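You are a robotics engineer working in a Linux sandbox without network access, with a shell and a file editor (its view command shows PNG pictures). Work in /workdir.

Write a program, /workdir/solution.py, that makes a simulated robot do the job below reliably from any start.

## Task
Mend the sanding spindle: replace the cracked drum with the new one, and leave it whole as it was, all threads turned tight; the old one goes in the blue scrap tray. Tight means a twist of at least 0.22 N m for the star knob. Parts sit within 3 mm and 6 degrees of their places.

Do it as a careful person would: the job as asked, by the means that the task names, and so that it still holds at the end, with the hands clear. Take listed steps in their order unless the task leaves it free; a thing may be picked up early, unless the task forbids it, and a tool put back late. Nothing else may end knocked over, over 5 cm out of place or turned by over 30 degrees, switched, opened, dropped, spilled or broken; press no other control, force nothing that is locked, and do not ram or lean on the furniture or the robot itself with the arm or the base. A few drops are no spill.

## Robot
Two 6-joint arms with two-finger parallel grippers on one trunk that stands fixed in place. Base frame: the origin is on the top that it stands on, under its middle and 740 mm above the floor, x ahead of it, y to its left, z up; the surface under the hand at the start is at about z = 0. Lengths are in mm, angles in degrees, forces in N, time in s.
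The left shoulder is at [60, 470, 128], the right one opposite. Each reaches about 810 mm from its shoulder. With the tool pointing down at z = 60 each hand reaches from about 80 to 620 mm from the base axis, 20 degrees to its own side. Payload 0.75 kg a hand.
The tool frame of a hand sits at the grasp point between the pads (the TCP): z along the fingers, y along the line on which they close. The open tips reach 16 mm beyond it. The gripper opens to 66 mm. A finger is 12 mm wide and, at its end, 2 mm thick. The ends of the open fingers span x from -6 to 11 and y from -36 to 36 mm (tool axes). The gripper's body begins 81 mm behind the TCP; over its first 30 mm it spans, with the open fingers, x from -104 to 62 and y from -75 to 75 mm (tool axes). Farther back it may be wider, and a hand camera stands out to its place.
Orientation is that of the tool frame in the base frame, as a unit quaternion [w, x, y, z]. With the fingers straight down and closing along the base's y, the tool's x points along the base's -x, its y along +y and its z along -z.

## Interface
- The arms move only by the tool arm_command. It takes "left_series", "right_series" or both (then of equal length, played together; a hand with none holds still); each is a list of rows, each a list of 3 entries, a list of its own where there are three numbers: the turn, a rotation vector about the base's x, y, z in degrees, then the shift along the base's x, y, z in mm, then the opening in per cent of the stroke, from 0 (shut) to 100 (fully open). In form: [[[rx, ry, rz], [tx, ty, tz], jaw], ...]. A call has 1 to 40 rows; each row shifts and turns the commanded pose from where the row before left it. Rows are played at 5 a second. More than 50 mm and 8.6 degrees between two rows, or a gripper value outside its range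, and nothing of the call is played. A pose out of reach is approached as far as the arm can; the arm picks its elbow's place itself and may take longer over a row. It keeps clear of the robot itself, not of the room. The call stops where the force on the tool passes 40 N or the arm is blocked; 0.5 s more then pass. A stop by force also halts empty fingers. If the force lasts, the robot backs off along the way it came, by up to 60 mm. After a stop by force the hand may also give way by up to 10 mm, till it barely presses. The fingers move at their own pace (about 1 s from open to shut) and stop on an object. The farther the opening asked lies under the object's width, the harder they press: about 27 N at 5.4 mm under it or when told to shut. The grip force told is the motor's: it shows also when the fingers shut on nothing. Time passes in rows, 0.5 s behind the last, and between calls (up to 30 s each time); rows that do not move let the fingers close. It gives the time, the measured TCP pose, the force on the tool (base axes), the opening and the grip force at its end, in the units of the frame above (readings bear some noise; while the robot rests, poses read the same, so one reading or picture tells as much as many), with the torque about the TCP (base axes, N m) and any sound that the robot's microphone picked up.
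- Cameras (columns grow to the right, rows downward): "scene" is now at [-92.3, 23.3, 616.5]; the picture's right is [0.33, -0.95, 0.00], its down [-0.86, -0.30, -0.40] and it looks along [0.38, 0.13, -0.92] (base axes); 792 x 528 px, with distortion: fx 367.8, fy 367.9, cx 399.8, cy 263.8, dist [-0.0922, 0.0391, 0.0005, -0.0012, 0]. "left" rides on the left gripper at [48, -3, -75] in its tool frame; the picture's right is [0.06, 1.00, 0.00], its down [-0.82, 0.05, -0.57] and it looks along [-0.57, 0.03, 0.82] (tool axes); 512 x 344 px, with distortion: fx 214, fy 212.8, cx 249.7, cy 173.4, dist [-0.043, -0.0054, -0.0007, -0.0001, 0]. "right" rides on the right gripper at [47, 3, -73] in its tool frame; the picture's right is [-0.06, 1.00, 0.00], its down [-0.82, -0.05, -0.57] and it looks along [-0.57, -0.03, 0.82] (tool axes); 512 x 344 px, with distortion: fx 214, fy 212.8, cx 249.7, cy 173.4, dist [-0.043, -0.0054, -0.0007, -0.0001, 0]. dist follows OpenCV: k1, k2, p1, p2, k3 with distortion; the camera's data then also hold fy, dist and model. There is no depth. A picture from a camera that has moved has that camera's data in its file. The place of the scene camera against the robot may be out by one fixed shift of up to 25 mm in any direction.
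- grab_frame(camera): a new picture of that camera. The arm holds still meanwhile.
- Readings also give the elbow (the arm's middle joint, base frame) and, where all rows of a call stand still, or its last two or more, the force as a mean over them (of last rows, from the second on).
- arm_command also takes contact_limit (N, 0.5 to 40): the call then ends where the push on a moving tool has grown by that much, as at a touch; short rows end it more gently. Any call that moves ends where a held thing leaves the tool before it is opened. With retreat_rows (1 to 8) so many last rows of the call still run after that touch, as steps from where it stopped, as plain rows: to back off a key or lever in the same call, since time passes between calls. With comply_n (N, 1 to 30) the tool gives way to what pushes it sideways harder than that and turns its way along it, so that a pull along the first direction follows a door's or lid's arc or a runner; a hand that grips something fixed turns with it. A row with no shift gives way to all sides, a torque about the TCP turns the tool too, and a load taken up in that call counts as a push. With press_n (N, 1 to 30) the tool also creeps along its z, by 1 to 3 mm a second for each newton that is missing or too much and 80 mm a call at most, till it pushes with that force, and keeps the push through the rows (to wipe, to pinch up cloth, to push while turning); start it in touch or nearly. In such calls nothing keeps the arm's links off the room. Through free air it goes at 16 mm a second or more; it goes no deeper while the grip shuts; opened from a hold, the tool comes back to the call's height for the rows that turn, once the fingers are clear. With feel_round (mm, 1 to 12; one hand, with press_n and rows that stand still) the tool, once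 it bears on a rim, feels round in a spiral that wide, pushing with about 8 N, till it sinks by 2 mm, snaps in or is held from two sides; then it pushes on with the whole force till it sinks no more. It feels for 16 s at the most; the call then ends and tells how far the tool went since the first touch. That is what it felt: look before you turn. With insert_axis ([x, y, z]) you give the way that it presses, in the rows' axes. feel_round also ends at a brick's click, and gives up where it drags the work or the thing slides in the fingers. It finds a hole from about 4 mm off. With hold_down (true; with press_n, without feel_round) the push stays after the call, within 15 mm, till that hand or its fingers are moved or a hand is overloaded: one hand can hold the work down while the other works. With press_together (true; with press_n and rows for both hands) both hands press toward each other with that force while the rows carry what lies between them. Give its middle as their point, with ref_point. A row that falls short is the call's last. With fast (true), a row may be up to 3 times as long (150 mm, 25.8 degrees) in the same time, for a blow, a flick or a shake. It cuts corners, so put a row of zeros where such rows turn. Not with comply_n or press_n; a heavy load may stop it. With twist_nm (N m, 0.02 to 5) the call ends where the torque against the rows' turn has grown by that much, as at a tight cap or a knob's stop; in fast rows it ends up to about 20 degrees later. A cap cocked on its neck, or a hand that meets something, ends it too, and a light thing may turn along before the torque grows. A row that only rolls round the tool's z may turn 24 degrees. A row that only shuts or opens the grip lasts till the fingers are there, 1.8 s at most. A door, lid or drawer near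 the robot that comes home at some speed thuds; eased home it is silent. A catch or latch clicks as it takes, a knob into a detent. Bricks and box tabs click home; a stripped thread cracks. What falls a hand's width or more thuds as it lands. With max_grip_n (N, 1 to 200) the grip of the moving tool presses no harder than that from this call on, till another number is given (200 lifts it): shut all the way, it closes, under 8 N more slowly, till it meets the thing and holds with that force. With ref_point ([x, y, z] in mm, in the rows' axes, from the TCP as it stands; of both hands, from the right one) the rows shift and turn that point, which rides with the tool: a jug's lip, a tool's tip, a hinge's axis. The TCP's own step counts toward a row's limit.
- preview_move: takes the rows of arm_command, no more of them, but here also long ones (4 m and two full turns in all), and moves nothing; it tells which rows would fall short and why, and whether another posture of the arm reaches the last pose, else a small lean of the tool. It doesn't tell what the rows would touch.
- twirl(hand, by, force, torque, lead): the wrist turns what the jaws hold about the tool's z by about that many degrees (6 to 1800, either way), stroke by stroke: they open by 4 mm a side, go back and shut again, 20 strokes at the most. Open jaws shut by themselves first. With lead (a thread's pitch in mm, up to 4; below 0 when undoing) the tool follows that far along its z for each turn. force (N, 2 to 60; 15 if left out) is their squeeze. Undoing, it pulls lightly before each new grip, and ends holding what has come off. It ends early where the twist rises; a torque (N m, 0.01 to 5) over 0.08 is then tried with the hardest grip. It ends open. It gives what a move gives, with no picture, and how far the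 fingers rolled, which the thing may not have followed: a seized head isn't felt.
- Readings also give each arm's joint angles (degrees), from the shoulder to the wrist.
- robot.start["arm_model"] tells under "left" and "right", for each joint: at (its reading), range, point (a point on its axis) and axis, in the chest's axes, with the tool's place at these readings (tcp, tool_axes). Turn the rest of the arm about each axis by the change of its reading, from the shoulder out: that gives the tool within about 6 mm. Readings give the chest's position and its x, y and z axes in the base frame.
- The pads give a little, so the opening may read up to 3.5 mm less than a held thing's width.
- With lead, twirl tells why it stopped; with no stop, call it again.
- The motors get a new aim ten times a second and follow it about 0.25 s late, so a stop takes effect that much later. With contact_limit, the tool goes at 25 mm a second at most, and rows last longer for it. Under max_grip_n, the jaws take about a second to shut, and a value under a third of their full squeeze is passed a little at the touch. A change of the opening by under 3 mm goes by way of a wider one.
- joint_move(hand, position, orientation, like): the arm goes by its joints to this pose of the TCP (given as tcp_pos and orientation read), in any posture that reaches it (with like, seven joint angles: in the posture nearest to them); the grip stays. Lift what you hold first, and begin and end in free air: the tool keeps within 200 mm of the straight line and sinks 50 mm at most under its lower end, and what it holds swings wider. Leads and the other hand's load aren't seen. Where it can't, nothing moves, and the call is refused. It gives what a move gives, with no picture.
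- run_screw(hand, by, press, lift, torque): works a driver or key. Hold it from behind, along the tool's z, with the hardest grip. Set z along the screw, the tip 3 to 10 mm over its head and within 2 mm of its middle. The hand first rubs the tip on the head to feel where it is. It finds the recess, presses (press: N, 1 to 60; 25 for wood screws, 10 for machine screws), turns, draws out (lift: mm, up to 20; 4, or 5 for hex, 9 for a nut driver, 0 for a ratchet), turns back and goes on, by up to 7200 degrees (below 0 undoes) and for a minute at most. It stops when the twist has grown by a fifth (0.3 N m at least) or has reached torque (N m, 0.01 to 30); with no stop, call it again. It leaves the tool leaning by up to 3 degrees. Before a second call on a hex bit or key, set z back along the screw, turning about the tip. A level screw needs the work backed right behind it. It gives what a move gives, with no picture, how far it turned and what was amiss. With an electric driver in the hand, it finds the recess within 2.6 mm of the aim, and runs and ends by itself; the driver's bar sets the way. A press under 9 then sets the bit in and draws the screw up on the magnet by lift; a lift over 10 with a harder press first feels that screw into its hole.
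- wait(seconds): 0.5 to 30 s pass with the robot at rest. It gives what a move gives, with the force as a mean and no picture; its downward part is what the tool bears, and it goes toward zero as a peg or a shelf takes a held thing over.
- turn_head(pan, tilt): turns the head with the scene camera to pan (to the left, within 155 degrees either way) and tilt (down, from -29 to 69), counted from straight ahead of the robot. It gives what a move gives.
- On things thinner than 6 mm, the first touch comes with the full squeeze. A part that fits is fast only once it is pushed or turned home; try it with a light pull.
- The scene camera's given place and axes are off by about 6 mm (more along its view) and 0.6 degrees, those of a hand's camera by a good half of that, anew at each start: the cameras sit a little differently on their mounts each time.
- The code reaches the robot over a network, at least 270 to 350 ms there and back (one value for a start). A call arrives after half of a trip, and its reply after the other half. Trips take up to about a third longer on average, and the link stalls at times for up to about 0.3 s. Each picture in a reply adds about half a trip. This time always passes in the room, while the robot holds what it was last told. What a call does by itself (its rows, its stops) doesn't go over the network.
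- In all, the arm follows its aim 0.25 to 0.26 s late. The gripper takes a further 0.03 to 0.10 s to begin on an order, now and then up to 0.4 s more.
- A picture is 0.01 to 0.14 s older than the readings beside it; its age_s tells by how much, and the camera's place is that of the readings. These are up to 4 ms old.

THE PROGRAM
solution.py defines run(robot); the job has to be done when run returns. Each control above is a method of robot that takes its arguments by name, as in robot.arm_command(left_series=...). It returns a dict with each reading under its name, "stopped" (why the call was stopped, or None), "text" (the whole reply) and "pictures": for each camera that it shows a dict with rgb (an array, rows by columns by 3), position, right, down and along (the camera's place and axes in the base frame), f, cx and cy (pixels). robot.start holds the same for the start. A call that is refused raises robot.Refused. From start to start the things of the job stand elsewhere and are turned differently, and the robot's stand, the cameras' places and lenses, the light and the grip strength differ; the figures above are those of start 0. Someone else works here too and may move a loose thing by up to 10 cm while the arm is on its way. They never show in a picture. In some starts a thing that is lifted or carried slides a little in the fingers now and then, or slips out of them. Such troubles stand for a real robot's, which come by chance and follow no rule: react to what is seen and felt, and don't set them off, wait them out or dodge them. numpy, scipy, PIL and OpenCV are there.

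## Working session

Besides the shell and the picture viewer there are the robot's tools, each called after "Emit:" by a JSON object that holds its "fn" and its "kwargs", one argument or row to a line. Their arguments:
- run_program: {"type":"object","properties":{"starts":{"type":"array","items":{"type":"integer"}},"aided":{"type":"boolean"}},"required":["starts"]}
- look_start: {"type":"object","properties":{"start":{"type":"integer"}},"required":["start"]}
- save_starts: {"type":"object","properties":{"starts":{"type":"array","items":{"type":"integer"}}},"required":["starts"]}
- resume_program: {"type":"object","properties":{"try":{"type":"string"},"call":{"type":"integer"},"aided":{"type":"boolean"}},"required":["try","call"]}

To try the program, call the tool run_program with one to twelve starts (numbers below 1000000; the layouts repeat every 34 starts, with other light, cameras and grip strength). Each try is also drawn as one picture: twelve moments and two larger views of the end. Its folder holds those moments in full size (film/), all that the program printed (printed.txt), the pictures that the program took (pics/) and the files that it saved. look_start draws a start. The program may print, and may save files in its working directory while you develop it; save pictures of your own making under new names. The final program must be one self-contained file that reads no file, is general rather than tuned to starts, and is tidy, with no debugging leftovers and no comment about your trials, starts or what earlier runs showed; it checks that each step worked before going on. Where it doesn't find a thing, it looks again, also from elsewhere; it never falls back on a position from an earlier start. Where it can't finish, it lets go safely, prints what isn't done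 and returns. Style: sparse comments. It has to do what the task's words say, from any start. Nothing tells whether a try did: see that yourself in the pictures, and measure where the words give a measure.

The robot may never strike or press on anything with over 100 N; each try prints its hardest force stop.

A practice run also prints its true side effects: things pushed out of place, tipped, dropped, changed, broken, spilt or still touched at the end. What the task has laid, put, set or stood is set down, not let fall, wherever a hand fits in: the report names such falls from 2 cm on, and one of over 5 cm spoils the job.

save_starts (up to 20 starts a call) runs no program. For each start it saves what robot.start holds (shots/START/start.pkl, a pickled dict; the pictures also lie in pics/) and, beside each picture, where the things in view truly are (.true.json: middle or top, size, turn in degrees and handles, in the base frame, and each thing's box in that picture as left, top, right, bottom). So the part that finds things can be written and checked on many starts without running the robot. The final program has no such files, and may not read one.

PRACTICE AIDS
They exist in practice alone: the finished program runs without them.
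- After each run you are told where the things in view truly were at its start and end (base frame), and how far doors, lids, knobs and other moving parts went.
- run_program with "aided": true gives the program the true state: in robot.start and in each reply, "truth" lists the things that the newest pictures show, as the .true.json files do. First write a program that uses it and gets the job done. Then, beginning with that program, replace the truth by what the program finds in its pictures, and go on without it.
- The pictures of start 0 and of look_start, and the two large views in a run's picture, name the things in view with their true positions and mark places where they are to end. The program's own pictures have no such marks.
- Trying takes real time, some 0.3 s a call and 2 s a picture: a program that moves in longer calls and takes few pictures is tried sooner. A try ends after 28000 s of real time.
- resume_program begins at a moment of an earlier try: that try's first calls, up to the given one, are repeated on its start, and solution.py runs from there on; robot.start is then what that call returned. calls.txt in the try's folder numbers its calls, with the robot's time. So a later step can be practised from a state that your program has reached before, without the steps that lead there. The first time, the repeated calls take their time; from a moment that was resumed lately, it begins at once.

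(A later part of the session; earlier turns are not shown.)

View /tmp/m.png

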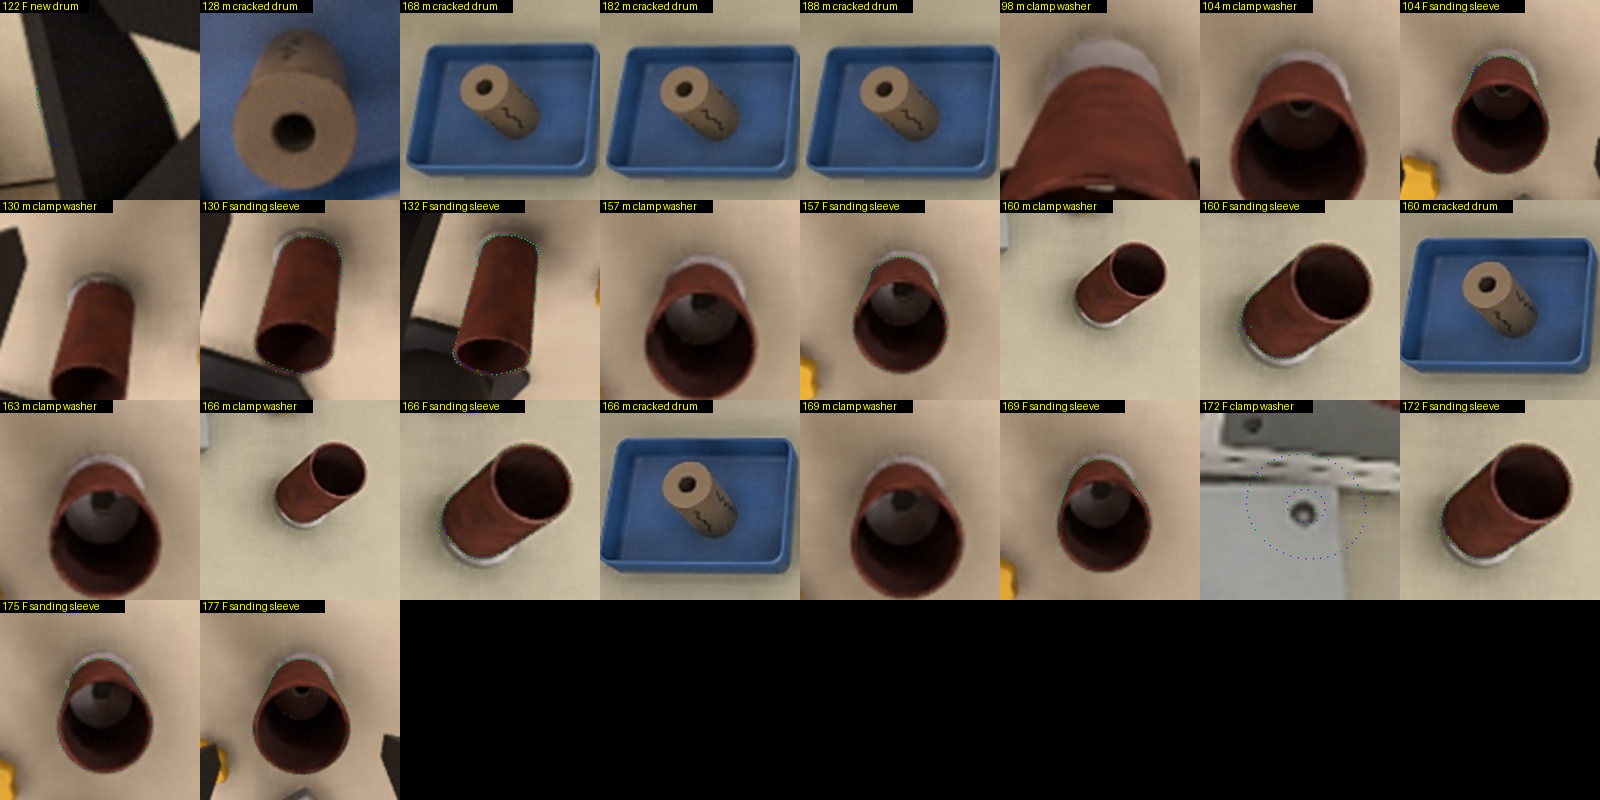

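```bash
cd /workdir && cat build.sh && wc -l src/*.py && cat src/a_vision.py
```

```text
#!/bin/bash
cd /workdir
if [ "$1" = final ]; then cat src/a_vision.py src/b_arm.py src/c_job.py | grep -v '#DEV' > solution.py
else cat src/a_vision.py src/b_arm.py src/c_job.py src/z_dev.py $@ > solution.py; fi
python3 -m py_compile solution.py && wc -l solution.py
  441 src/a_vision.py
  191 src/b_arm.py
  408 src/c_job.py
   44 src/z_dev.py
 1084 total
"""Replaces the cracked drum of the sanding spindle. Lengths in mm, angles in degrees."""
from collections import namedtuple

import cv2
import numpy as np
from numpy.linalg import inv, norm
from scipy import ndimage
from scipy.spatial.transform import Rotation

X, Y, UP = np.eye(3)
DOWN = np.diag([-1., 1., -1.])

# rim: where the outline that shows begins; grasp: TCP over the foot; seat: the foot on the spindle.
Part = namedtuple('Part', 'name radius rim height grasp seat lobes tint')
KNOB = Part('star knob', 17.9, 8, 24, 23, 111, 6, ((.25, 2), (-.25, .45), (.45, 9)))
WASHER = Part('clamp washer', 22, 13, 13, 21, 98, 0, ((.35, 2), (-.16, .04), (-.3, -.025)))
SLEEVE = Part('sanding sleeve', 21.3, 0, 79, 58, 22, 0, ((-1, .6), (.27, 9), (-.3, .45)))
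OLD_DRUM = Part('cracked drum', 18.9, 0, 76, 56, 22, 0, ((.12, .95), (.055, .27), (.03, .35)))
NEW_DRUM = Part('new drum', 18.9, 0, 76, 56, 22, 0, ((-1, .42), (-.2, .17), (-.35, .2)))
BLACK = ((-1, .2), (-9, 9), (-9, 9))
RED = ((.12, .7), (.45, 9), (-.3, .4))
BLUE = ((.15, 1.2), (-2, -.25), (-2, -.3))
PANEL = ((.3, .75), (-.15, .05), (-.2, .02))

BORE = 7.
PLATE_HALF, PLATE_TOP, RING_RADIUS, STUD_TOP = np.array([72., 92.]), 18., 41.45, 124.
SCREWS = np.array([[60, 80, 0], [60, -80, 0], [-60, -80, 0], [-60, 80, 0.]]) + PLATE_TOP * UP
TRAY_HALF, TRAY_TOP, TRAY_FLOOR = np.array([55., 75.]), 35., 4.
PAGE_HALF, PAGE_HEIGHT, PAGE_LEAN = 210., 303., 29.
TABLE = np.array([[-50., -580.], [510., 580.]])


def unit(v):
    return v / (norm(v, axis=-1, keepdims=True) + 1e-12)


def wrap(angle):
    return (angle + 180) % 360 - 180


def turn(vector):
    return Rotation.from_rotvec(vector, degrees=True).as_matrix()


def rotvec(R):
    return Rotation.from_matrix(R).as_rotvec(degrees=True)


def swing(a, b):
    """The shortest rotation vector that turns direction a into b."""
    axis = np.cross(a, b)
    return unit(axis) * np.degrees(np.arctan2(norm(axis), a @ b))


def pose(R=np.eye(3), p=(0, 0, 0)):
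    T = np.eye(4)
    T[:3, :3], T[:3, 3] = R, p
    return T


def apply(T, points):
    return np.asarray(points, float) @ T[:3, :3].T + T[:3, 3]


def nudge(T, x):
    return pose(turn(x[:3]) @ T[:3, :3], T[:3, 3] + x[3:6])


def offset(A, B):
    """The nudge that takes A to B."""
    return np.r_[rotvec(B[:3, :3] @ A[:3, :3].T), B[:3, 3] - A[:3, 3]]


def raised(T, dz):
    return pose(T[:3, :3], T[:3, 3] + dz * UP)


def heading(degrees):
    a = np.radians(degrees)
    return np.stack([np.cos(a), np.sin(a), 0 * a], -1)


def grid(*axes):
    return np.stack(np.meshgrid(*axes, indexing='ij'), -1).reshape(-1, len(axes)).astype(float)


def solve(misfit, x, doubt, tolerance=1.):
    """Robust least squares; doubt is how far each unknown is expected to lie from zero."""
    for _ in range(5):
        r = misfit(x)
        if not len(r):
            break
        J = np.stack([misfit(x + step) - r for step in 1e-3 * np.eye(len(x))], 1) / 1e-3
        weighted = J.T / (1 + (r / max(tolerance, 1.5 * np.median(abs(r)))) ** 2)
        x = x - np.linalg.solve(weighted @ J + np.diag(doubt ** -2.), weighted @ r + x / doubt ** 2)
    return x, misfit(x)


class View:
    """A picture with its camera. Colours are judged against the table's."""

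    def __init__(self, picture):
        self.rgb = np.asarray(picture['rgb'])[..., :3].astype(np.float32)
        self.grey = self.rgb.mean(2)
        self.redness = (self.rgb[..., 0] - self.rgb[..., 1]) / (self.rgb[..., 0] + self.rgb[..., 1] + 20)
        u, _, v = np.linalg.svd(np.array([picture['right'], picture['down'], picture['along']], float).T)
        self.given = pose(u @ v, picture['position'])
        self.T = self.given.copy()
        self.K = np.array([[picture['f'], 0, picture['cx']],
                           [0, picture.get('fy', picture['f']), picture['cy']], [0, 0, 1.]])
        self.dist = np.array(picture.get('dist', [0] * 5), float)
        self.size = np.array(self.grey.shape[::-1])
        self.white, self.tints, self.on_plate = None, {}, False

    @property
    def eye(self):
        return self.T[:3, 3]

    def project(self, points, T=None):
        T = self.T if T is None else T
        q = (np.asarray(points, float) - T[:3, 3]) @ T[:3, :3]
        depth = np.maximum(q[..., 2], 1e-3)
        x, y = q[..., 0] / depth, q[..., 1] / depth
        k1, k2, p1, p2, k3 = self.dist
        r = np.minimum(x * x + y * y, 3.2)
        gain = 1 + r * (k1 + r * (k2 + r * k3))
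        u = x * gain + 2 * p1 * x * y + p2 * (r + 2 * x * x)
        v = y * gain + 2 * p2 * x * y + p1 * (r + 2 * y * y)
        return np.stack([self.K[0, 0] * u + self.K[0, 2], self.K[1, 1] * v + self.K[1, 2]], -1)

    def on_level(self, uv, z):
        flat = cv2.undistortPointsIter(np.asarray(uv, float).reshape(-1, 1, 2), self.K, self.dist,
                                       None, None, (3, 30, 1e-9)).reshape(-1, 2)
        rays = np.c_[flat, np.ones(len(flat))] @ self.T[:3, :3].T
        return self.eye + rays * (z - self.eye[2]) / np.minimum(rays[:, 2:], -1e-3)

    def inside(self, uv, margin=2):
        return ((uv >= margin) & (uv <= self.size - 1 - margin)).all(-1)

    def sample(self, image, uv, order=cv2.INTER_LINEAR):
        flat = np.clip(uv, -1e4, 1e4).astype(np.float32).reshape(-1, 2)
        rows = np.pad(flat, ((0, -len(flat) % 1024), (0, 0))).reshape(-1, 1024, 2)
        values = cv2.remap(image, rows, None, order, borderMode=cv2.BORDER_REPLICATE)
        return values.reshape(-1, *image.shape[2:])[:len(flat)].reshape(*uv.shape[:-1], *image.shape[2:])

    def plan(self, image, centre, half, step):
        g = np.arange(-half, half + 1e-6, step)
        points = grid(g, g, [0]).reshape(len(g), len(g), 3) + centre
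        uv = self.project(points)
        return self.sample(image, uv, cv2.INTER_CUBIC), points, self.inside(uv, 0)

    def table_colour(self):
        uv = self.project(grid(np.arange(-30, 300, 8), np.arange(-380, 380, 8), [0]))
        c = self.sample(self.rgb, uv[self.inside(uv)])
        return np.median(c[c.sum(1) > .7 * np.percentile(c.sum(1), 90)], 0)

    def tint(self, ranges):
        """How well each pixel meets the ranges of brightness, log(red/green) and log(green/blue)."""
        r, g, b = np.moveaxis((cv2.GaussianBlur(self.rgb, (0, 0), .7) + 4) / (self.white + 4), 2, 0)
        match = 1
        for value, (low, high), soft in zip((g, np.log(r / g), np.log(g / b)), ranges, (.1, .05, .04)):
            match = match * np.clip(.5 + np.minimum(value - low, high - value) / soft, 0, 1)
        return match.astype(np.float32)

    def shows(self, part):
        """The part's colour, with the sleeve's black inside taken as its own."""
        if part not in self.tints:
            tint = self.tint(part.tint)
            if part is SLEEVE:
                within = cv2.morphologyEx(tint, cv2.MORPH_CLOSE, np.ones((121, 121), np.uint8))
                tint = np.maximum(tint, within * self.tint(BLACK))
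            self.tints[part] = tint
        return self.tints[part]

    def normals(self, points, along, out, T=None):
        uv = self.project(points, T)
        n = unit((self.project(points + .1 * along, T) - uv)[:, ::-1] * [1, -1])
        return uv, n * np.sign((n * (self.project(points + .1 * out, T) - uv)).sum(1))[:, None]

    def edges(self, image, uv, normals, reach, weight=None):
        """The strongest step of the image along each normal, and its strength."""
        t = np.arange(-reach - 1.5, reach + 1.51, .25)
        line = uv[:, None] + normals[:, None] * t[:, None]
        slope = 4 * ndimage.gaussian_filter1d(self.sample(image, line, cv2.INTER_CUBIC), 3, axis=1, order=1)
        slope = norm(slope, axis=2) if image.ndim == 3 else slope
        peak = (slope >= np.roll(slope, 1, 1)) & (slope >= np.roll(slope, -1, 1))
        merit = slope * peak
        if weight is not None:
            step = 2.5 * normals[:, None]
            merit = merit * (self.sample(weight, line - step) - self.sample(weight, line + step) > .4)
        i, k = np.arange(len(uv)), merit[:, 6:-6].argmax(1) + 6
        found = uv + normals * (t[k] + .25 * vertex(*(slope[i, k + d] for d in (-1, 0, 1))))[:, None]
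        return found, merit[i, k] * self.inside(found, 3)


def vertex(a, b, c):
    return np.clip(.5 * (a - c) / np.minimum(a - 2 * b + c, -1e-9), -1, 1)


def disc(radius, half, step):
    g = np.arange(-half, half + 1e-6, step)
    return np.clip((radius - np.hypot(*np.meshgrid(g, g))) / step + .5, 0, 1).astype(np.float32)


def find_ring(view, centre, half):
    """The best place for the plate's red ring within half of centre, and its score."""
    red, points, seen = view.plan(view.redness, np.r_[centre[:2], PLATE_TOP], half + 56, 2)
    ring, beyond = disc(41, 56, 2) - disc(29, 56, 2), disc(56, 56, 2) - disc(46, 56, 2)
    mask = (np.clip((red - .12) / .1, 0, 1) * seen).astype(np.float32)
    score = cv2.filter2D(mask, -1, ring / ring.sum() - beyond / beyond.sum())[28:-28, 28:-28]
    i, j = np.unravel_index(score.argmax(), score.shape)
    return points[i + 28, j + 28], score[i, j]


def find_screws(view, places, reach):
    """The indices and pixels of the screw heads that show near the given places."""
    head = ndimage.gaussian_filter(1 - .6 * disc(5, 9, .5) + .3 * disc(2, 9, .5), 1.5)
    indices, pixels = [], []
    for k, place in enumerate(places):
        grey, points, seen = view.plan(view.grey, place, reach + 9, .5)
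        score = cv2.matchTemplate(grey, head, cv2.TM_CCOEFF_NORMED)
        score[~ndimage.minimum_filter(seen, 23)[18:-18, 18:-18]] = -1
        i, j = np.unravel_index(score.argmax(), score.shape)
        if score[i, j] > .7 and 0 < min(i, j) and max(i, j) < len(score) - 1 \
                and score[i - 1:i + 2, j - 1:j + 2].min() > 0:
            shift = [vertex(*score[i - 1:i + 2, j]), vertex(*score[i, j - 1:j + 2]), 0]
            indices.append(k)
            pixels.append(view.project(points[i + 18, j + 18] + .5 * np.array(shift)))
    return indices, np.reshape(pixels, (-1, 2))


def fit_plate(view, plate, spread):
    """Corrects the camera's pose by the plate's ring and screws; spread is the pose's doubt before."""
    before, centre = view.T.copy(), apply(plate, PLATE_TOP * UP)
    seen, score = find_ring(view, centre, max(12, 2 * spread[1]))
    if score < .2:
        return False
    view.T[:3, 3] += centre - seen
    out = heading(np.arange(0, 360, 5.))
    ring, screws = centre + RING_RADIUS * out, apply(plate, SCREWS)
    for reach, screw_reach in ((6, 12), (3, 10), (2, 4)):
        uv, n = view.normals(ring, np.cross(UP, out), out)
        edge, strength = view.edges(-view.redness, uv, n, reach)
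        ok = (strength > .02) & (view.sample(view.redness, edge - 2.5 * n) > .15) \
            & (view.sample(view.redness, edge + 2.5 * n) < .15) & (view.sample(view.grey, edge + 3 * n) > 60)
        which, pixels = find_screws(view, screws, screw_reach)

        def misfit(x):
            T = nudge(before, x)
            return np.r_[((view.project(ring, T) - edge) * n).sum(1)[ok] / .5,
                         (view.project(screws[which], T) - pixels).ravel() / .25]
        x, rest = solve(misfit, offset(before, view.T), np.repeat(spread, 3), 3 * reach)
        view.T = nudge(before, x)
    good = ok.sum() >= (24 if which else 40) and (spread[0] < 1 or len(which) > 1) and np.median(abs(rest)) < 1
    if not good:
        view.T = before
    return good


def fit_mount(view, given):
    """The hand camera's pose in the tool frame, from the outline of the open fingers."""
    points, along, out = [], [], []
    sides = (([8.94, 33, 16], [-9.96, 0, 0], [0, -1, 0], np.linspace(.25, .75, 6)),
             ([-1.02, 33, 16], [-5.13, 0, -30], [0, -1, 0], np.linspace(.1, 1, 12)),
             ([8.94, 34.31, 16], [5.85, 13.55, -30], [1, 0, 1], np.linspace(.08, .8, 12)))
    for mirror in (np.array([1., -1, 1]), np.ones(3)):
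        for start, run, normal, shares in sides:
            points += [(start + share * np.array(run)) * mirror for share in shares]
            along += [unit(run * mirror)] * len(shares)
            out += [normal * mirror] * len(shares)
    points, along, out = np.array(points), np.array(along), np.array(out)
    T, dark = given.copy(), np.clip(view.grey, 0, 90)
    shifts = grid(*[np.arange(-13.2, 13.3, 1.2)] * 3)
    uv, n = view.project(points - shifts[:, None], T), view.normals(points, along, out, T)[1]
    T[:3, 3] += shifts[(view.sample(dark, uv + 2 * n) - view.sample(dark, uv - 2 * n)).mean(1).argmax()]
    for reach in (4, 3, 2):
        uv, n = view.normals(points, along, out, T)
        edge, strength = view.edges(view.grey, uv, n, reach)
        ok = (strength > 8) & (view.sample(view.grey, edge - 2.5 * n) < 70) \
            & (view.sample(view.grey, edge + 2.5 * n) > 90)

        def misfit(x):
            return ((view.project(points - x, given) - edge) * n).sum(1)[ok] / .3
        T[:3, 3] = given[:3, 3] + solve(misfit, (T - given)[:3, 3], np.full(3, 4.), 1.5)[0]
    return T, ok.mean()


def outline(eye, part, foot, axis, arcs=16, sides=10):
    """Points of a part's silhouette, their radial directions and which end (-1, 1) or side (0) they are on."""
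    foot, axis = foot[..., None, :], axis[..., None, :]
    rise = ((eye - foot) * axis).sum(-1, keepdims=True)
    across = eye - foot - rise * axis
    front = unit(across)
    limit = np.arccos(np.minimum(part.radius / (norm(across, axis=-1, keepdims=True) + 1e-9), 1))
    k = ((np.arange(arcs) + .5) / arcs * 2 - 1)[:, None]
    near, far, flank = limit * k, np.pi + (np.pi - limit) * k, limit * np.repeat([1, -1], sides)[:, None]
    angle = np.concatenate([np.where(rise > part.rim, near, far), np.where(rise < part.height, near, far), flank], -2)
    radial = np.cos(angle) * front + np.sin(angle) * np.cross(axis, front)
    share = np.r_[np.zeros(arcs), np.ones(arcs), np.tile((np.arange(sides) + .5) / sides, 2)][:, None]
    points = foot + part.radius * radial + axis * (part.rim + share * (part.height - part.rim))
    return points, radial, np.repeat([-1, 1, 0], [arcs, arcs, 2 * sides])


def colour_score(view, part, feet, axes):
    """For each pose: the part's colour just inside its outline less that just outside."""
    tint = view.shows(part)
    uv = view.project(outline(view.eye, part, feet, axes, 7, 3 if part.height > 30 else 0)[0])
    spoke = uv - uv.mean(-2, keepdims=True)
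    inner = view.sample(tint, uv - .12 * spoke) + view.sample(tint, uv - .35 * spoke)
    outer = view.sample(tint, uv + .08 * spoke + 2 * unit(spoke)) + view.sample(tint, uv + .3 * spoke)
    return ((inner - outer) * view.inside(uv)).mean(-1) / 2


def edge_score(view, part, feet, axes):
    """For each pose: how much of the outline lies on an edge of the picture."""
    uv = view.project(outline(view.eye, part, feet, axes, 14, 5 if part.height > 30 else 0)[0])
    step = 1.5 * unit(uv - uv.mean(-2, keepdims=True))
    shade = np.log(cv2.GaussianBlur(view.rgb, (0, 0), .8) + 15)
    change = norm(view.sample(shade, uv + step) - view.sample(shade, uv - step), axis=-1)
    return (np.tanh(change / .2) * view.inside(uv)).mean(-1)


def washer_score(view, feet, axes):
    """For each pose: a rim and a hole with an even, grey face between them."""
    rim, hole = (edge_score(view, WASHER._replace(radius=r), feet, axes) for r in (WASHER.radius, BORE))
    uv = view.project(np.concatenate([outline(view.eye, WASHER._replace(radius=r), feet, axes, 6, 0)[0]
                                      for r in (11.5, 18)], -2))
    face = view.sample(view.grey, uv)
    even = np.clip(1.4 - 4 * face.std(-1) / (face.mean(-1) + 1), 0, 1)
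    grey = np.minimum(1, .6 + view.sample(view.shows(WASHER), uv).mean(-1))
    return (.55 * rim + .45 * hole) * even * grey


def match(view, part, feet, axes):
    """For each pose: how much it looks like the part, from 0 to 1."""
    if part is WASHER:
        return washer_score(view, feet, axes)
    return .75 * colour_score(view, part, feet, axes) + .25 * edge_score(view, part, feet, axes)


def fit_part(view, part, T, prior, spread):
    """Refines the pose T of a part by its edges; spread is the doubt of prior, in prior's own axes.

    Returns the pose and the share of the outline that agrees with it."""
    light = 255 * (view.rgb / 255) ** 2
    x = np.r_[offset(np.eye(4), inv(prior) @ T), 0, 0]
    doubt = np.r_[spread, [3 if part.lobes else .01] * 2]
    tolerance = 2 if part.lobes else 1
    for reach in (3, 2, 2) if part is WASHER else (5, 4, 2 + tolerance):
        T = prior @ nudge(np.eye(4), x)
        points, radial, end = outline(view.eye, part, T[:3, 3], T[:3, 2], 24, 12 if part.height > 30 else 0)
        if part is WASHER:
            hole = outline(view.eye, part._replace(radius=BORE), T[:3, 3], T[:3, 2], 8, 0)
            points, radial, end = (np.concatenate(pair) for pair in zip((points, radial, end), hole))
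        local, spokes = apply(inv(T), points), radial @ T[:3, :3]
        angle = part.lobes * np.arctan2(spokes[:, 1], spokes[:, 0])
        wave = np.c_[np.cos(angle), np.sin(angle)]

        def placed(x):
            return apply(prior @ nudge(np.eye(4), x), local + spokes * (wave @ x[6:])[:, None])
        along = np.where(end[:, None] == 0, T[:3, 2], np.cross(T[:3, 2], radial))
        uv, n = view.normals(placed(x), along, points - apply(T, .5 * (part.rim + part.height) * UP))
        edge, strength = view.edges(light, uv, n, reach, None if part is WASHER else view.shows(part))
        ok = strength > 1.5

        def misfit(x):
            return ((view.project(placed(x)) - edge) * n).sum(1)[ok] / .7
        x, rest = solve(misfit, x, doubt, tolerance)
    view.dbg = (edge[ok], uv, rest * .7, x)  #DEV
    return prior @ nudge(np.eye(4), x), (abs(rest) < 1.5 * tolerance).sum() / len(ok)


def fit_near(view, part, prior, spread):
    """Finds a part within about twice the spread of the prior pose."""
    def steps(doubt, step):
        return np.arange(-(2 * doubt // step), 2 * doubt // step + 1) * step
    tips = grid(steps(spread[0], 3), steps(spread[1], 3), [0])
    shifts = grid(steps(spread[3], 1.2), steps(spread[4], 1.2), steps(spread[5], 2))
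    axes = np.repeat(turn(tips)[:, :, 2], len(shifts), 0)
    moves = np.c_[np.repeat(tips, len(shifts), 0), np.tile(shifts, (len(tips), 1))]
    feet = moves[:, 3:] + min(part.grasp, part.height - 5) * (UP - axes)
    score = match(view, part, apply(prior, feet), axes @ prior[:3, :3].T) - .007 * ((moves / spread) ** 2).sum(1)
    k = score.argmax()
    return fit_part(view, part, prior @ pose(turn(moves[k, :3]), feet[k]), prior, spread)


def blobs(mask, smallest):
    _, labels, stats, centres = cv2.connectedComponentsWithStats(mask.astype(np.uint8))
    order = [k for k in np.argsort(-stats[:, 4]) if k and stats[k, 4] >= smallest]
    return [(labels == k, centres[k]) for k in order]


def find_plate(view):
    """The plate's pose; the camera's height is corrected by the plate's size."""
    before = view.T.copy()
    rings = [find_ring(view, centre, 60) for centre in grid(np.arange(60, 421, 120), np.arange(-360, 361, 120))]
    for centre, score in sorted(rings, key=lambda ring: -ring[1])[:4]:
        plates = [pose(turn(yaw * UP), centre * [1, 1, 0]) for yaw in range(-90, 90, 4)]
        plate = max(plates, key=lambda T: len(find_screws(view, apply(T, SCREWS), 7)[0]))
        which, pixels = find_screws(view, apply(plate, SCREWS), 7)
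        if len(which) < 3:
            continue
        seen, model = (p[:, 0] + 1j * p[:, 1] for p in (view.on_level(pixels, PLATE_TOP), SCREWS[which]))
        plate[:3, :3] = turn(UP * np.angle(np.vdot(model - model.mean(), seen - seen.mean()), deg=True))
        if fit_plate(view, plate, (.5, 15)):
            shift = (before[:3, 3] - view.eye) * [1, 1, 0]
            plate[:3, 3] += shift
            view.T[:3, 3] += shift
            return plate
    return None


def find_tray(view):
    for mask, _ in blobs(view.tint(BLUE) > .5, 500)[:1]:
        border = max(cv2.findContours(mask.astype(np.uint8), cv2.RETR_EXTERNAL, cv2.CHAIN_APPROX_NONE)[0], key=len)
        rim = view.on_level(border, .8 * TRAY_TOP)[:, :2].astype(np.float32)
        centre, sides, yaw = cv2.minAreaRect(rim)
        if (abs(np.sort(sides) - 2 * TRAY_HALF) < 25).all():
            return pose(turn(UP * (yaw + 90 * (sides[0] > sides[1]))), [*centre, 0])
    return None


def find_leaflet(view):
    """The page's frame (x into it, y to the left, z up along it), from the view from above printed on it."""
    def on_page(left, up):
        return np.c_[0 * left, left, up]
    around = heading(np.arange(0, 360, 15.))
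    square = around / abs(around).max(1, keepdims=True)
    ring = on_page(24 * around[:, 0], 24 * around[:, 1])
    inner, outer = (on_page((65.5 + d) * square[:, 0], (52 + d) * square[:, 1]) for d in (-2.5, 2.5))
    red, panel, mark = view.tint(RED), view.tint(PANEL), np.array([0, -127, 67.])
    best, page = 1.2, None
    for _, centre in blobs(view.tint(KNOB.tint) > .5, 20):
        for yaw in range(-45, 46):
            R = turn(yaw * UP) @ turn(PAGE_LEAN * Y)
            T = pose(R, view.on_level(centre, (R @ mark)[2])[0] - R @ mark)
            a, b, c = (view.sample(image, view.project(apply(T, mark + p))).mean()
                       for image, p in ((red, ring), (panel, inner), (panel, outer)))
            if a + b - c > best:
                best, page = a + b - c, T
    return page
```

```bash
cd /workdir && cat src/b_arm.py && cat src/z_dev.py
```

```text
OPEN = 100.
CRUISE = 200.
REACH, WRIST = 592., 200.


class Unfinished(Exception):
    """The job cannot go on."""


class Setback(Exception):
    """A step failed and may be tried again."""


def tool_at(point, yaw, lean=0.):
    """The tool pointing down, turned about the vertical and leaning about its closing axis."""
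    return pose(turn(yaw * UP) @ DOWN @ turn(lean * Y), point)


def gripper_points():
    fingers = [[4 + x * (8 + .2 * d), y * (36 + .45 * d), 16 - d]
               for d in (0, 12, 25, 45, 70) for x in (-1, 1) for y in (-1, 1)]
    body = grid(np.linspace(-104, 62, 8), np.linspace(-75, 75, 7), [-81, -111])
    return np.r_[fingers, body, grid([40, 68], [-20, 0, 20], [-64, -90])]


GRIPPER = gripper_points()


class Arm:
    """One arm. Poses are in the frame fixed by the plate; error leads there from the readings."""

    def __init__(self, job, name):
        start = job.robot.start
        self.job, self.name = job, name
        self.side = 1 if name == 'left' else -1
        self.shoulder = np.add(start['chest position'], start['arm_model'][name]['point'][1])
        self.rest = tool_at([200, 330 * self.side, 290], 0)
        self.note(start)
        self.aim, self.error, self.jaw = self.read.copy(), np.zeros(6), OPEN
        self.given_mount = inv(self.read) @ View(start['pictures'][name]).given
        self.mount, self.white, self.fixed = self.given_mount, None, False
        self.part = self.held = None

    def note(self, reply):
        w, x, y, z = reply[self.name + '_orientation']
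        self.read = pose(Rotation.from_quat([x, y, z, w]).as_matrix(), reply[self.name + '_tcp_pos'])
        self.width = reply[self.name + '_grip_width']
        self.force = np.array(reply[self.name + '_contact_force'])
        self.moment = np.array(reply[self.name + '_moment'])

    @property
    def tool(self):
        return nudge(self.read, self.error)

    @property
    def load(self):
        return self.tool @ self.held

    def azimuth(self, point):
        dx, dy = (point - self.shoulder)[:2]
        return np.degrees(np.arctan2(dy, dx))

    def split(self, T):
        """Position, tilt and yaw, with the yaw unwrapped the way the wrist rolls."""
        tilt, azimuth = swing(-UP, T[:3, 2]), self.azimuth(T[:3, 3])
        yaw = rotvec(turn(tilt).T @ T[:3, :3] @ DOWN)[2]
        return np.r_[T[:3, 3], tilt[:2], azimuth + wrap(yaw - azimuth)]

    def reaches(self, T):
        wrist = apply(T, -WRIST * UP) - self.shoulder
        roll = wrap(self.split(T)[5] - self.azimuth(wrist + self.shoulder))
        return norm(wrist) < REACH and norm(wrist[:2]) > 120 and abs(roll) < 162

    def rows(self, goals, step):
        rows, here = [], self.aim
        for goal in goals:
            goal = pose(turn(self.error[:3]).T @ goal[:3, :3], goal[:3, 3] - self.error[3:])
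            a, b = self.split(here), self.split(goal)
            count = int(max(1, np.ceil(1.3 * max(norm((b - a)[:3]) / step, norm((b - a)[3:]) / 8.2))))
            t = np.arange(1, count + 1) / count
            for x in a + np.outer(t - .25 * np.sin(2 * np.pi * t) / (2 * np.pi), b - a):
                there = pose(turn([*x[3:5], 0]) @ turn(x[5] * UP) @ DOWN, x[:3])
                rows.append(offset(here, there))
                here = there
        return rows

    def series(self, rows):
        return {self.name + '_series': [[row[:3].tolist(), row[3:].tolist(), self.jaw] for row in rows]}

    def play(self, rows, **options):
        """Plays the rows and tells whether they were stopped."""
        stopped = None
        for first in range(0, len(rows), 40):
            stopped = self.job.call('arm_command', **self.series(rows[first:first + 40]), **options)['stopped']
            for row in rows[first:first + 40]:
                self.aim = nudge(self.aim, row)
            if stopped or 'press_n' in options:
                self.aim = self.read.copy()
            if self.part and stopped:
                self.job.call('wait', seconds=.8)
            if self.part and self.width < 2 * self.part.radius - 12:
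                part, self.part = self.part, None
                self.job.places[part] = None
                raise Setback(f'the {part.name} slipped out of the fingers')
            if stopped:
                break
        return bool(stopped)

    def can_pass(self, *goals):
        rows = self.rows(goals, 100)
        return len(rows) <= 40 and self.name + ' hand would fall short' not in \
            self.job.call('preview_move', **self.series(rows))

    def move(self, *goals, step=35, settle=False, **options):
        """settle adds a dying spiral, which shakes the joints' friction out."""
        rows = self.rows(goals, step)
        if settle:
            phase, size = np.arange(16) * np.pi / 2, np.linspace(5.5, .3, 16)[:, None]
            spiral = size * np.c_[np.cos(phase), np.sin(phase), 1.2 * np.cos(phase + 1)]
            rows += list(np.c_[np.zeros((17, 3)), np.diff(spiral, axis=0, prepend=0, append=0)])
        stopped = self.play(rows, **options)
        if settle:
            self.aim = self.read.copy()
        return stopped

    def shift(self, by, step=8, **options):
        count = int(max(1, np.ceil(norm(by) / step)))
        return self.play([np.r_[0, 0, 0, by / count]] * count, **options)

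    def roll(self, angle, rise=0., rate=23, **options):
        """Rolls the wrist, anticlockwise from above."""
        count = int(np.ceil(abs(angle) / rate))
        return self.play([np.r_[-self.aim[:3, 2] * angle, 0, 0, rise] / count] * count, **options)

    def grip(self, jaw):
        self.jaw = float(jaw)
        self.play([np.zeros(6)])

    def reach_height(self, z, within=.8):
        """Goes up or down until the reading, which trails the command, is at z."""
        way = np.sign(z - self.tool[2, 3])
        for _ in range(4):
            left = z - self.tool[2, 3]
            if left * way < within:
                return True
            if self.shift(left * UP, 10):
                break
        return False

    def route(self, goal):
        """Up to the cruising height, across, and down. Near the trunk the hand keeps its attitude."""
        start = self.tool
        ends = [raised(T, max(0, CRUISE - T[2, 3])) for T in (start, goal)]
        change = self.split(start) - self.split(goal)
        if norm(change[:2]) < 25 and norm(change[3:5]) < 8 and abs(change[5]) < 20:
            return [goal]
        hubs = [pose(T[:3, :3], [170, 190 * self.side, CRUISE]) for T in ends if norm(T[:2, 3]) < 160]
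        return [ends[0], *hubs, ends[1], goal]

    def travel(self, goal, settle=False):
        if self.move(*self.route(goal), settle=settle) or norm(offset(self.tool, goal)[3:]) > 22:
            self.aim = self.read.copy()
            raise Setback(f'the {self.name} arm was held up on its way')

    def look(self):
        view = View(self.job.call('grab_frame', camera=self.name)['pictures'][self.name])
        self.read = view.given @ inv(self.given_mount)
        view.T, view.white = self.tool @ self.mount, self.white
        return view

    def calibrate(self):
        """Finds how the camera sits on the hand, and the table's colour in it."""
        best = 0
        for yaw in (0, 35, 70):
            self.move(tool_at(self.rest[:3, 3], -yaw * self.side))
            view = self.look()
            mount, quality = fit_mount(view, self.given_mount)
            if quality > best:
                best, self.mount, self.white = quality, mount, view.table_colour()
            if best > .85:
                break

    def fix(self):
        """Looks, and corrects the error of the readings by the plate if that is in view."""
        view = self.look()
        view.on_plate = fit_plate(view, self.job.plate, (.5, 3) if self.fixed else (4, 25))
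        if view.on_plate:
            self.error, self.fixed = offset(self.read, view.T @ inv(self.mount)), True
        return view


import pickle, sys, traceback
np.set_printoptions(precision=1, suppress=True, linewidth=250, floatmode='fixed')
LOG, TRACE, TRUTH = [], [], {}
def _fmt(a):
    return f'{a:.2f}' if isinstance(a, (float, np.floating)) else str(a)
def _note(self, *a): TRACE.append('        ' + ' '.join(map(_fmt, a)))
Job.note = _note
Job.peek = lambda self, arm: arm.look()
_call = Job.call
def _logged(self, name, **k):
    o = _call(self, name, **k)
    where = '<'.join(f.name for f in traceback.extract_stack()[-2:-7:-1] if f.name not in ('play', 'run', 'work', '_run', '<module>'))[:46]
    keep = dict(o)
    if 'pictures' in keep: keep['pictures'] = {c: {a: b for a, b in p.items() if a != 'rgb'} | dict(rgb=cv2.imencode('.png', np.ascontiguousarray(p['rgb']))[1] if KEEP else None) for c, p in o['pictures'].items()}
    LOG.append(dict(name=name, k=k, o=keep, where=where, plate=self.plate, page=self.page, tray=self.tray, arms={a.name: dict(tool=a.tool, error=a.error, mount=a.mount, given=a.given_mount, white=a.white, held=a.held, part=a.part and a.part.name) for a in (self.left, self.right)}))
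    line = f'{len(LOG):3d} {where}'
    extra = [l for l in o['text'].split('\n') if not l.startswith(('left_', 'right_', 'chest', 'head', 'time_s', 'taken', 'left joints', 'right joints'))]
    if name == 'arm_command' or name == 'wait':
        for a in (self.left, self.right):
            if a.name + '_series' in k or name == 'wait' and a.part:
                t = a.split(a.tool); t[:2] -= (0, 0) if self.plate is None else self.plate[:2, 3]
                line += f' t{o["time_s"]:.0f} {a.name[0]} {t} F{a.force} M{a.moment * 10} w{a.width}'
        line += ' ' + ' '.join(f'{a}={b}' for a, b in k.items() if 'series' not in a)
    elif name == 'grab_frame':
        for t in o.get('truth', []):
            if t['name'] in [p.name for p in (KNOB, WASHER, SLEEVE, OLD_DRUM, NEW_DRUM)]:
                s = (*t['centre'], t['tilt'], t['yaw'])
                if TRUTH.get(t['name']) != s: TRUTH[t['name']] = s; line += f' |{t["name"][:7]} ' + ','.join(f'{x:.0f}' for x in s)
    TRACE.append(line + ' ' + ' '.join(extra)[:200].replace('the force on the tool changed by as much as was asked; the commanded pose now lies on the row\'s line, as far along as the tool got', 'TOUCH'))
    return o
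Job.call = _logged
_fix = Arm.fix
def _fix2(self):
    v = _fix(self); TRACE[-1] += f' fix {self.error}' if v.on_plate else ' nofix'; return v
Arm.fix = _fix2
KEEP = False
_run = run
def run(robot):
    try: _run(robot)
    except BaseException: print(traceback.format_exc()[-900:]); TRACE.append(traceback.format_exc())
    finally:
        open('trace.txt', 'w').write('\n'.join(TRACE)); pickle.dump(LOG, open('log.pkl', 'wb'))
```

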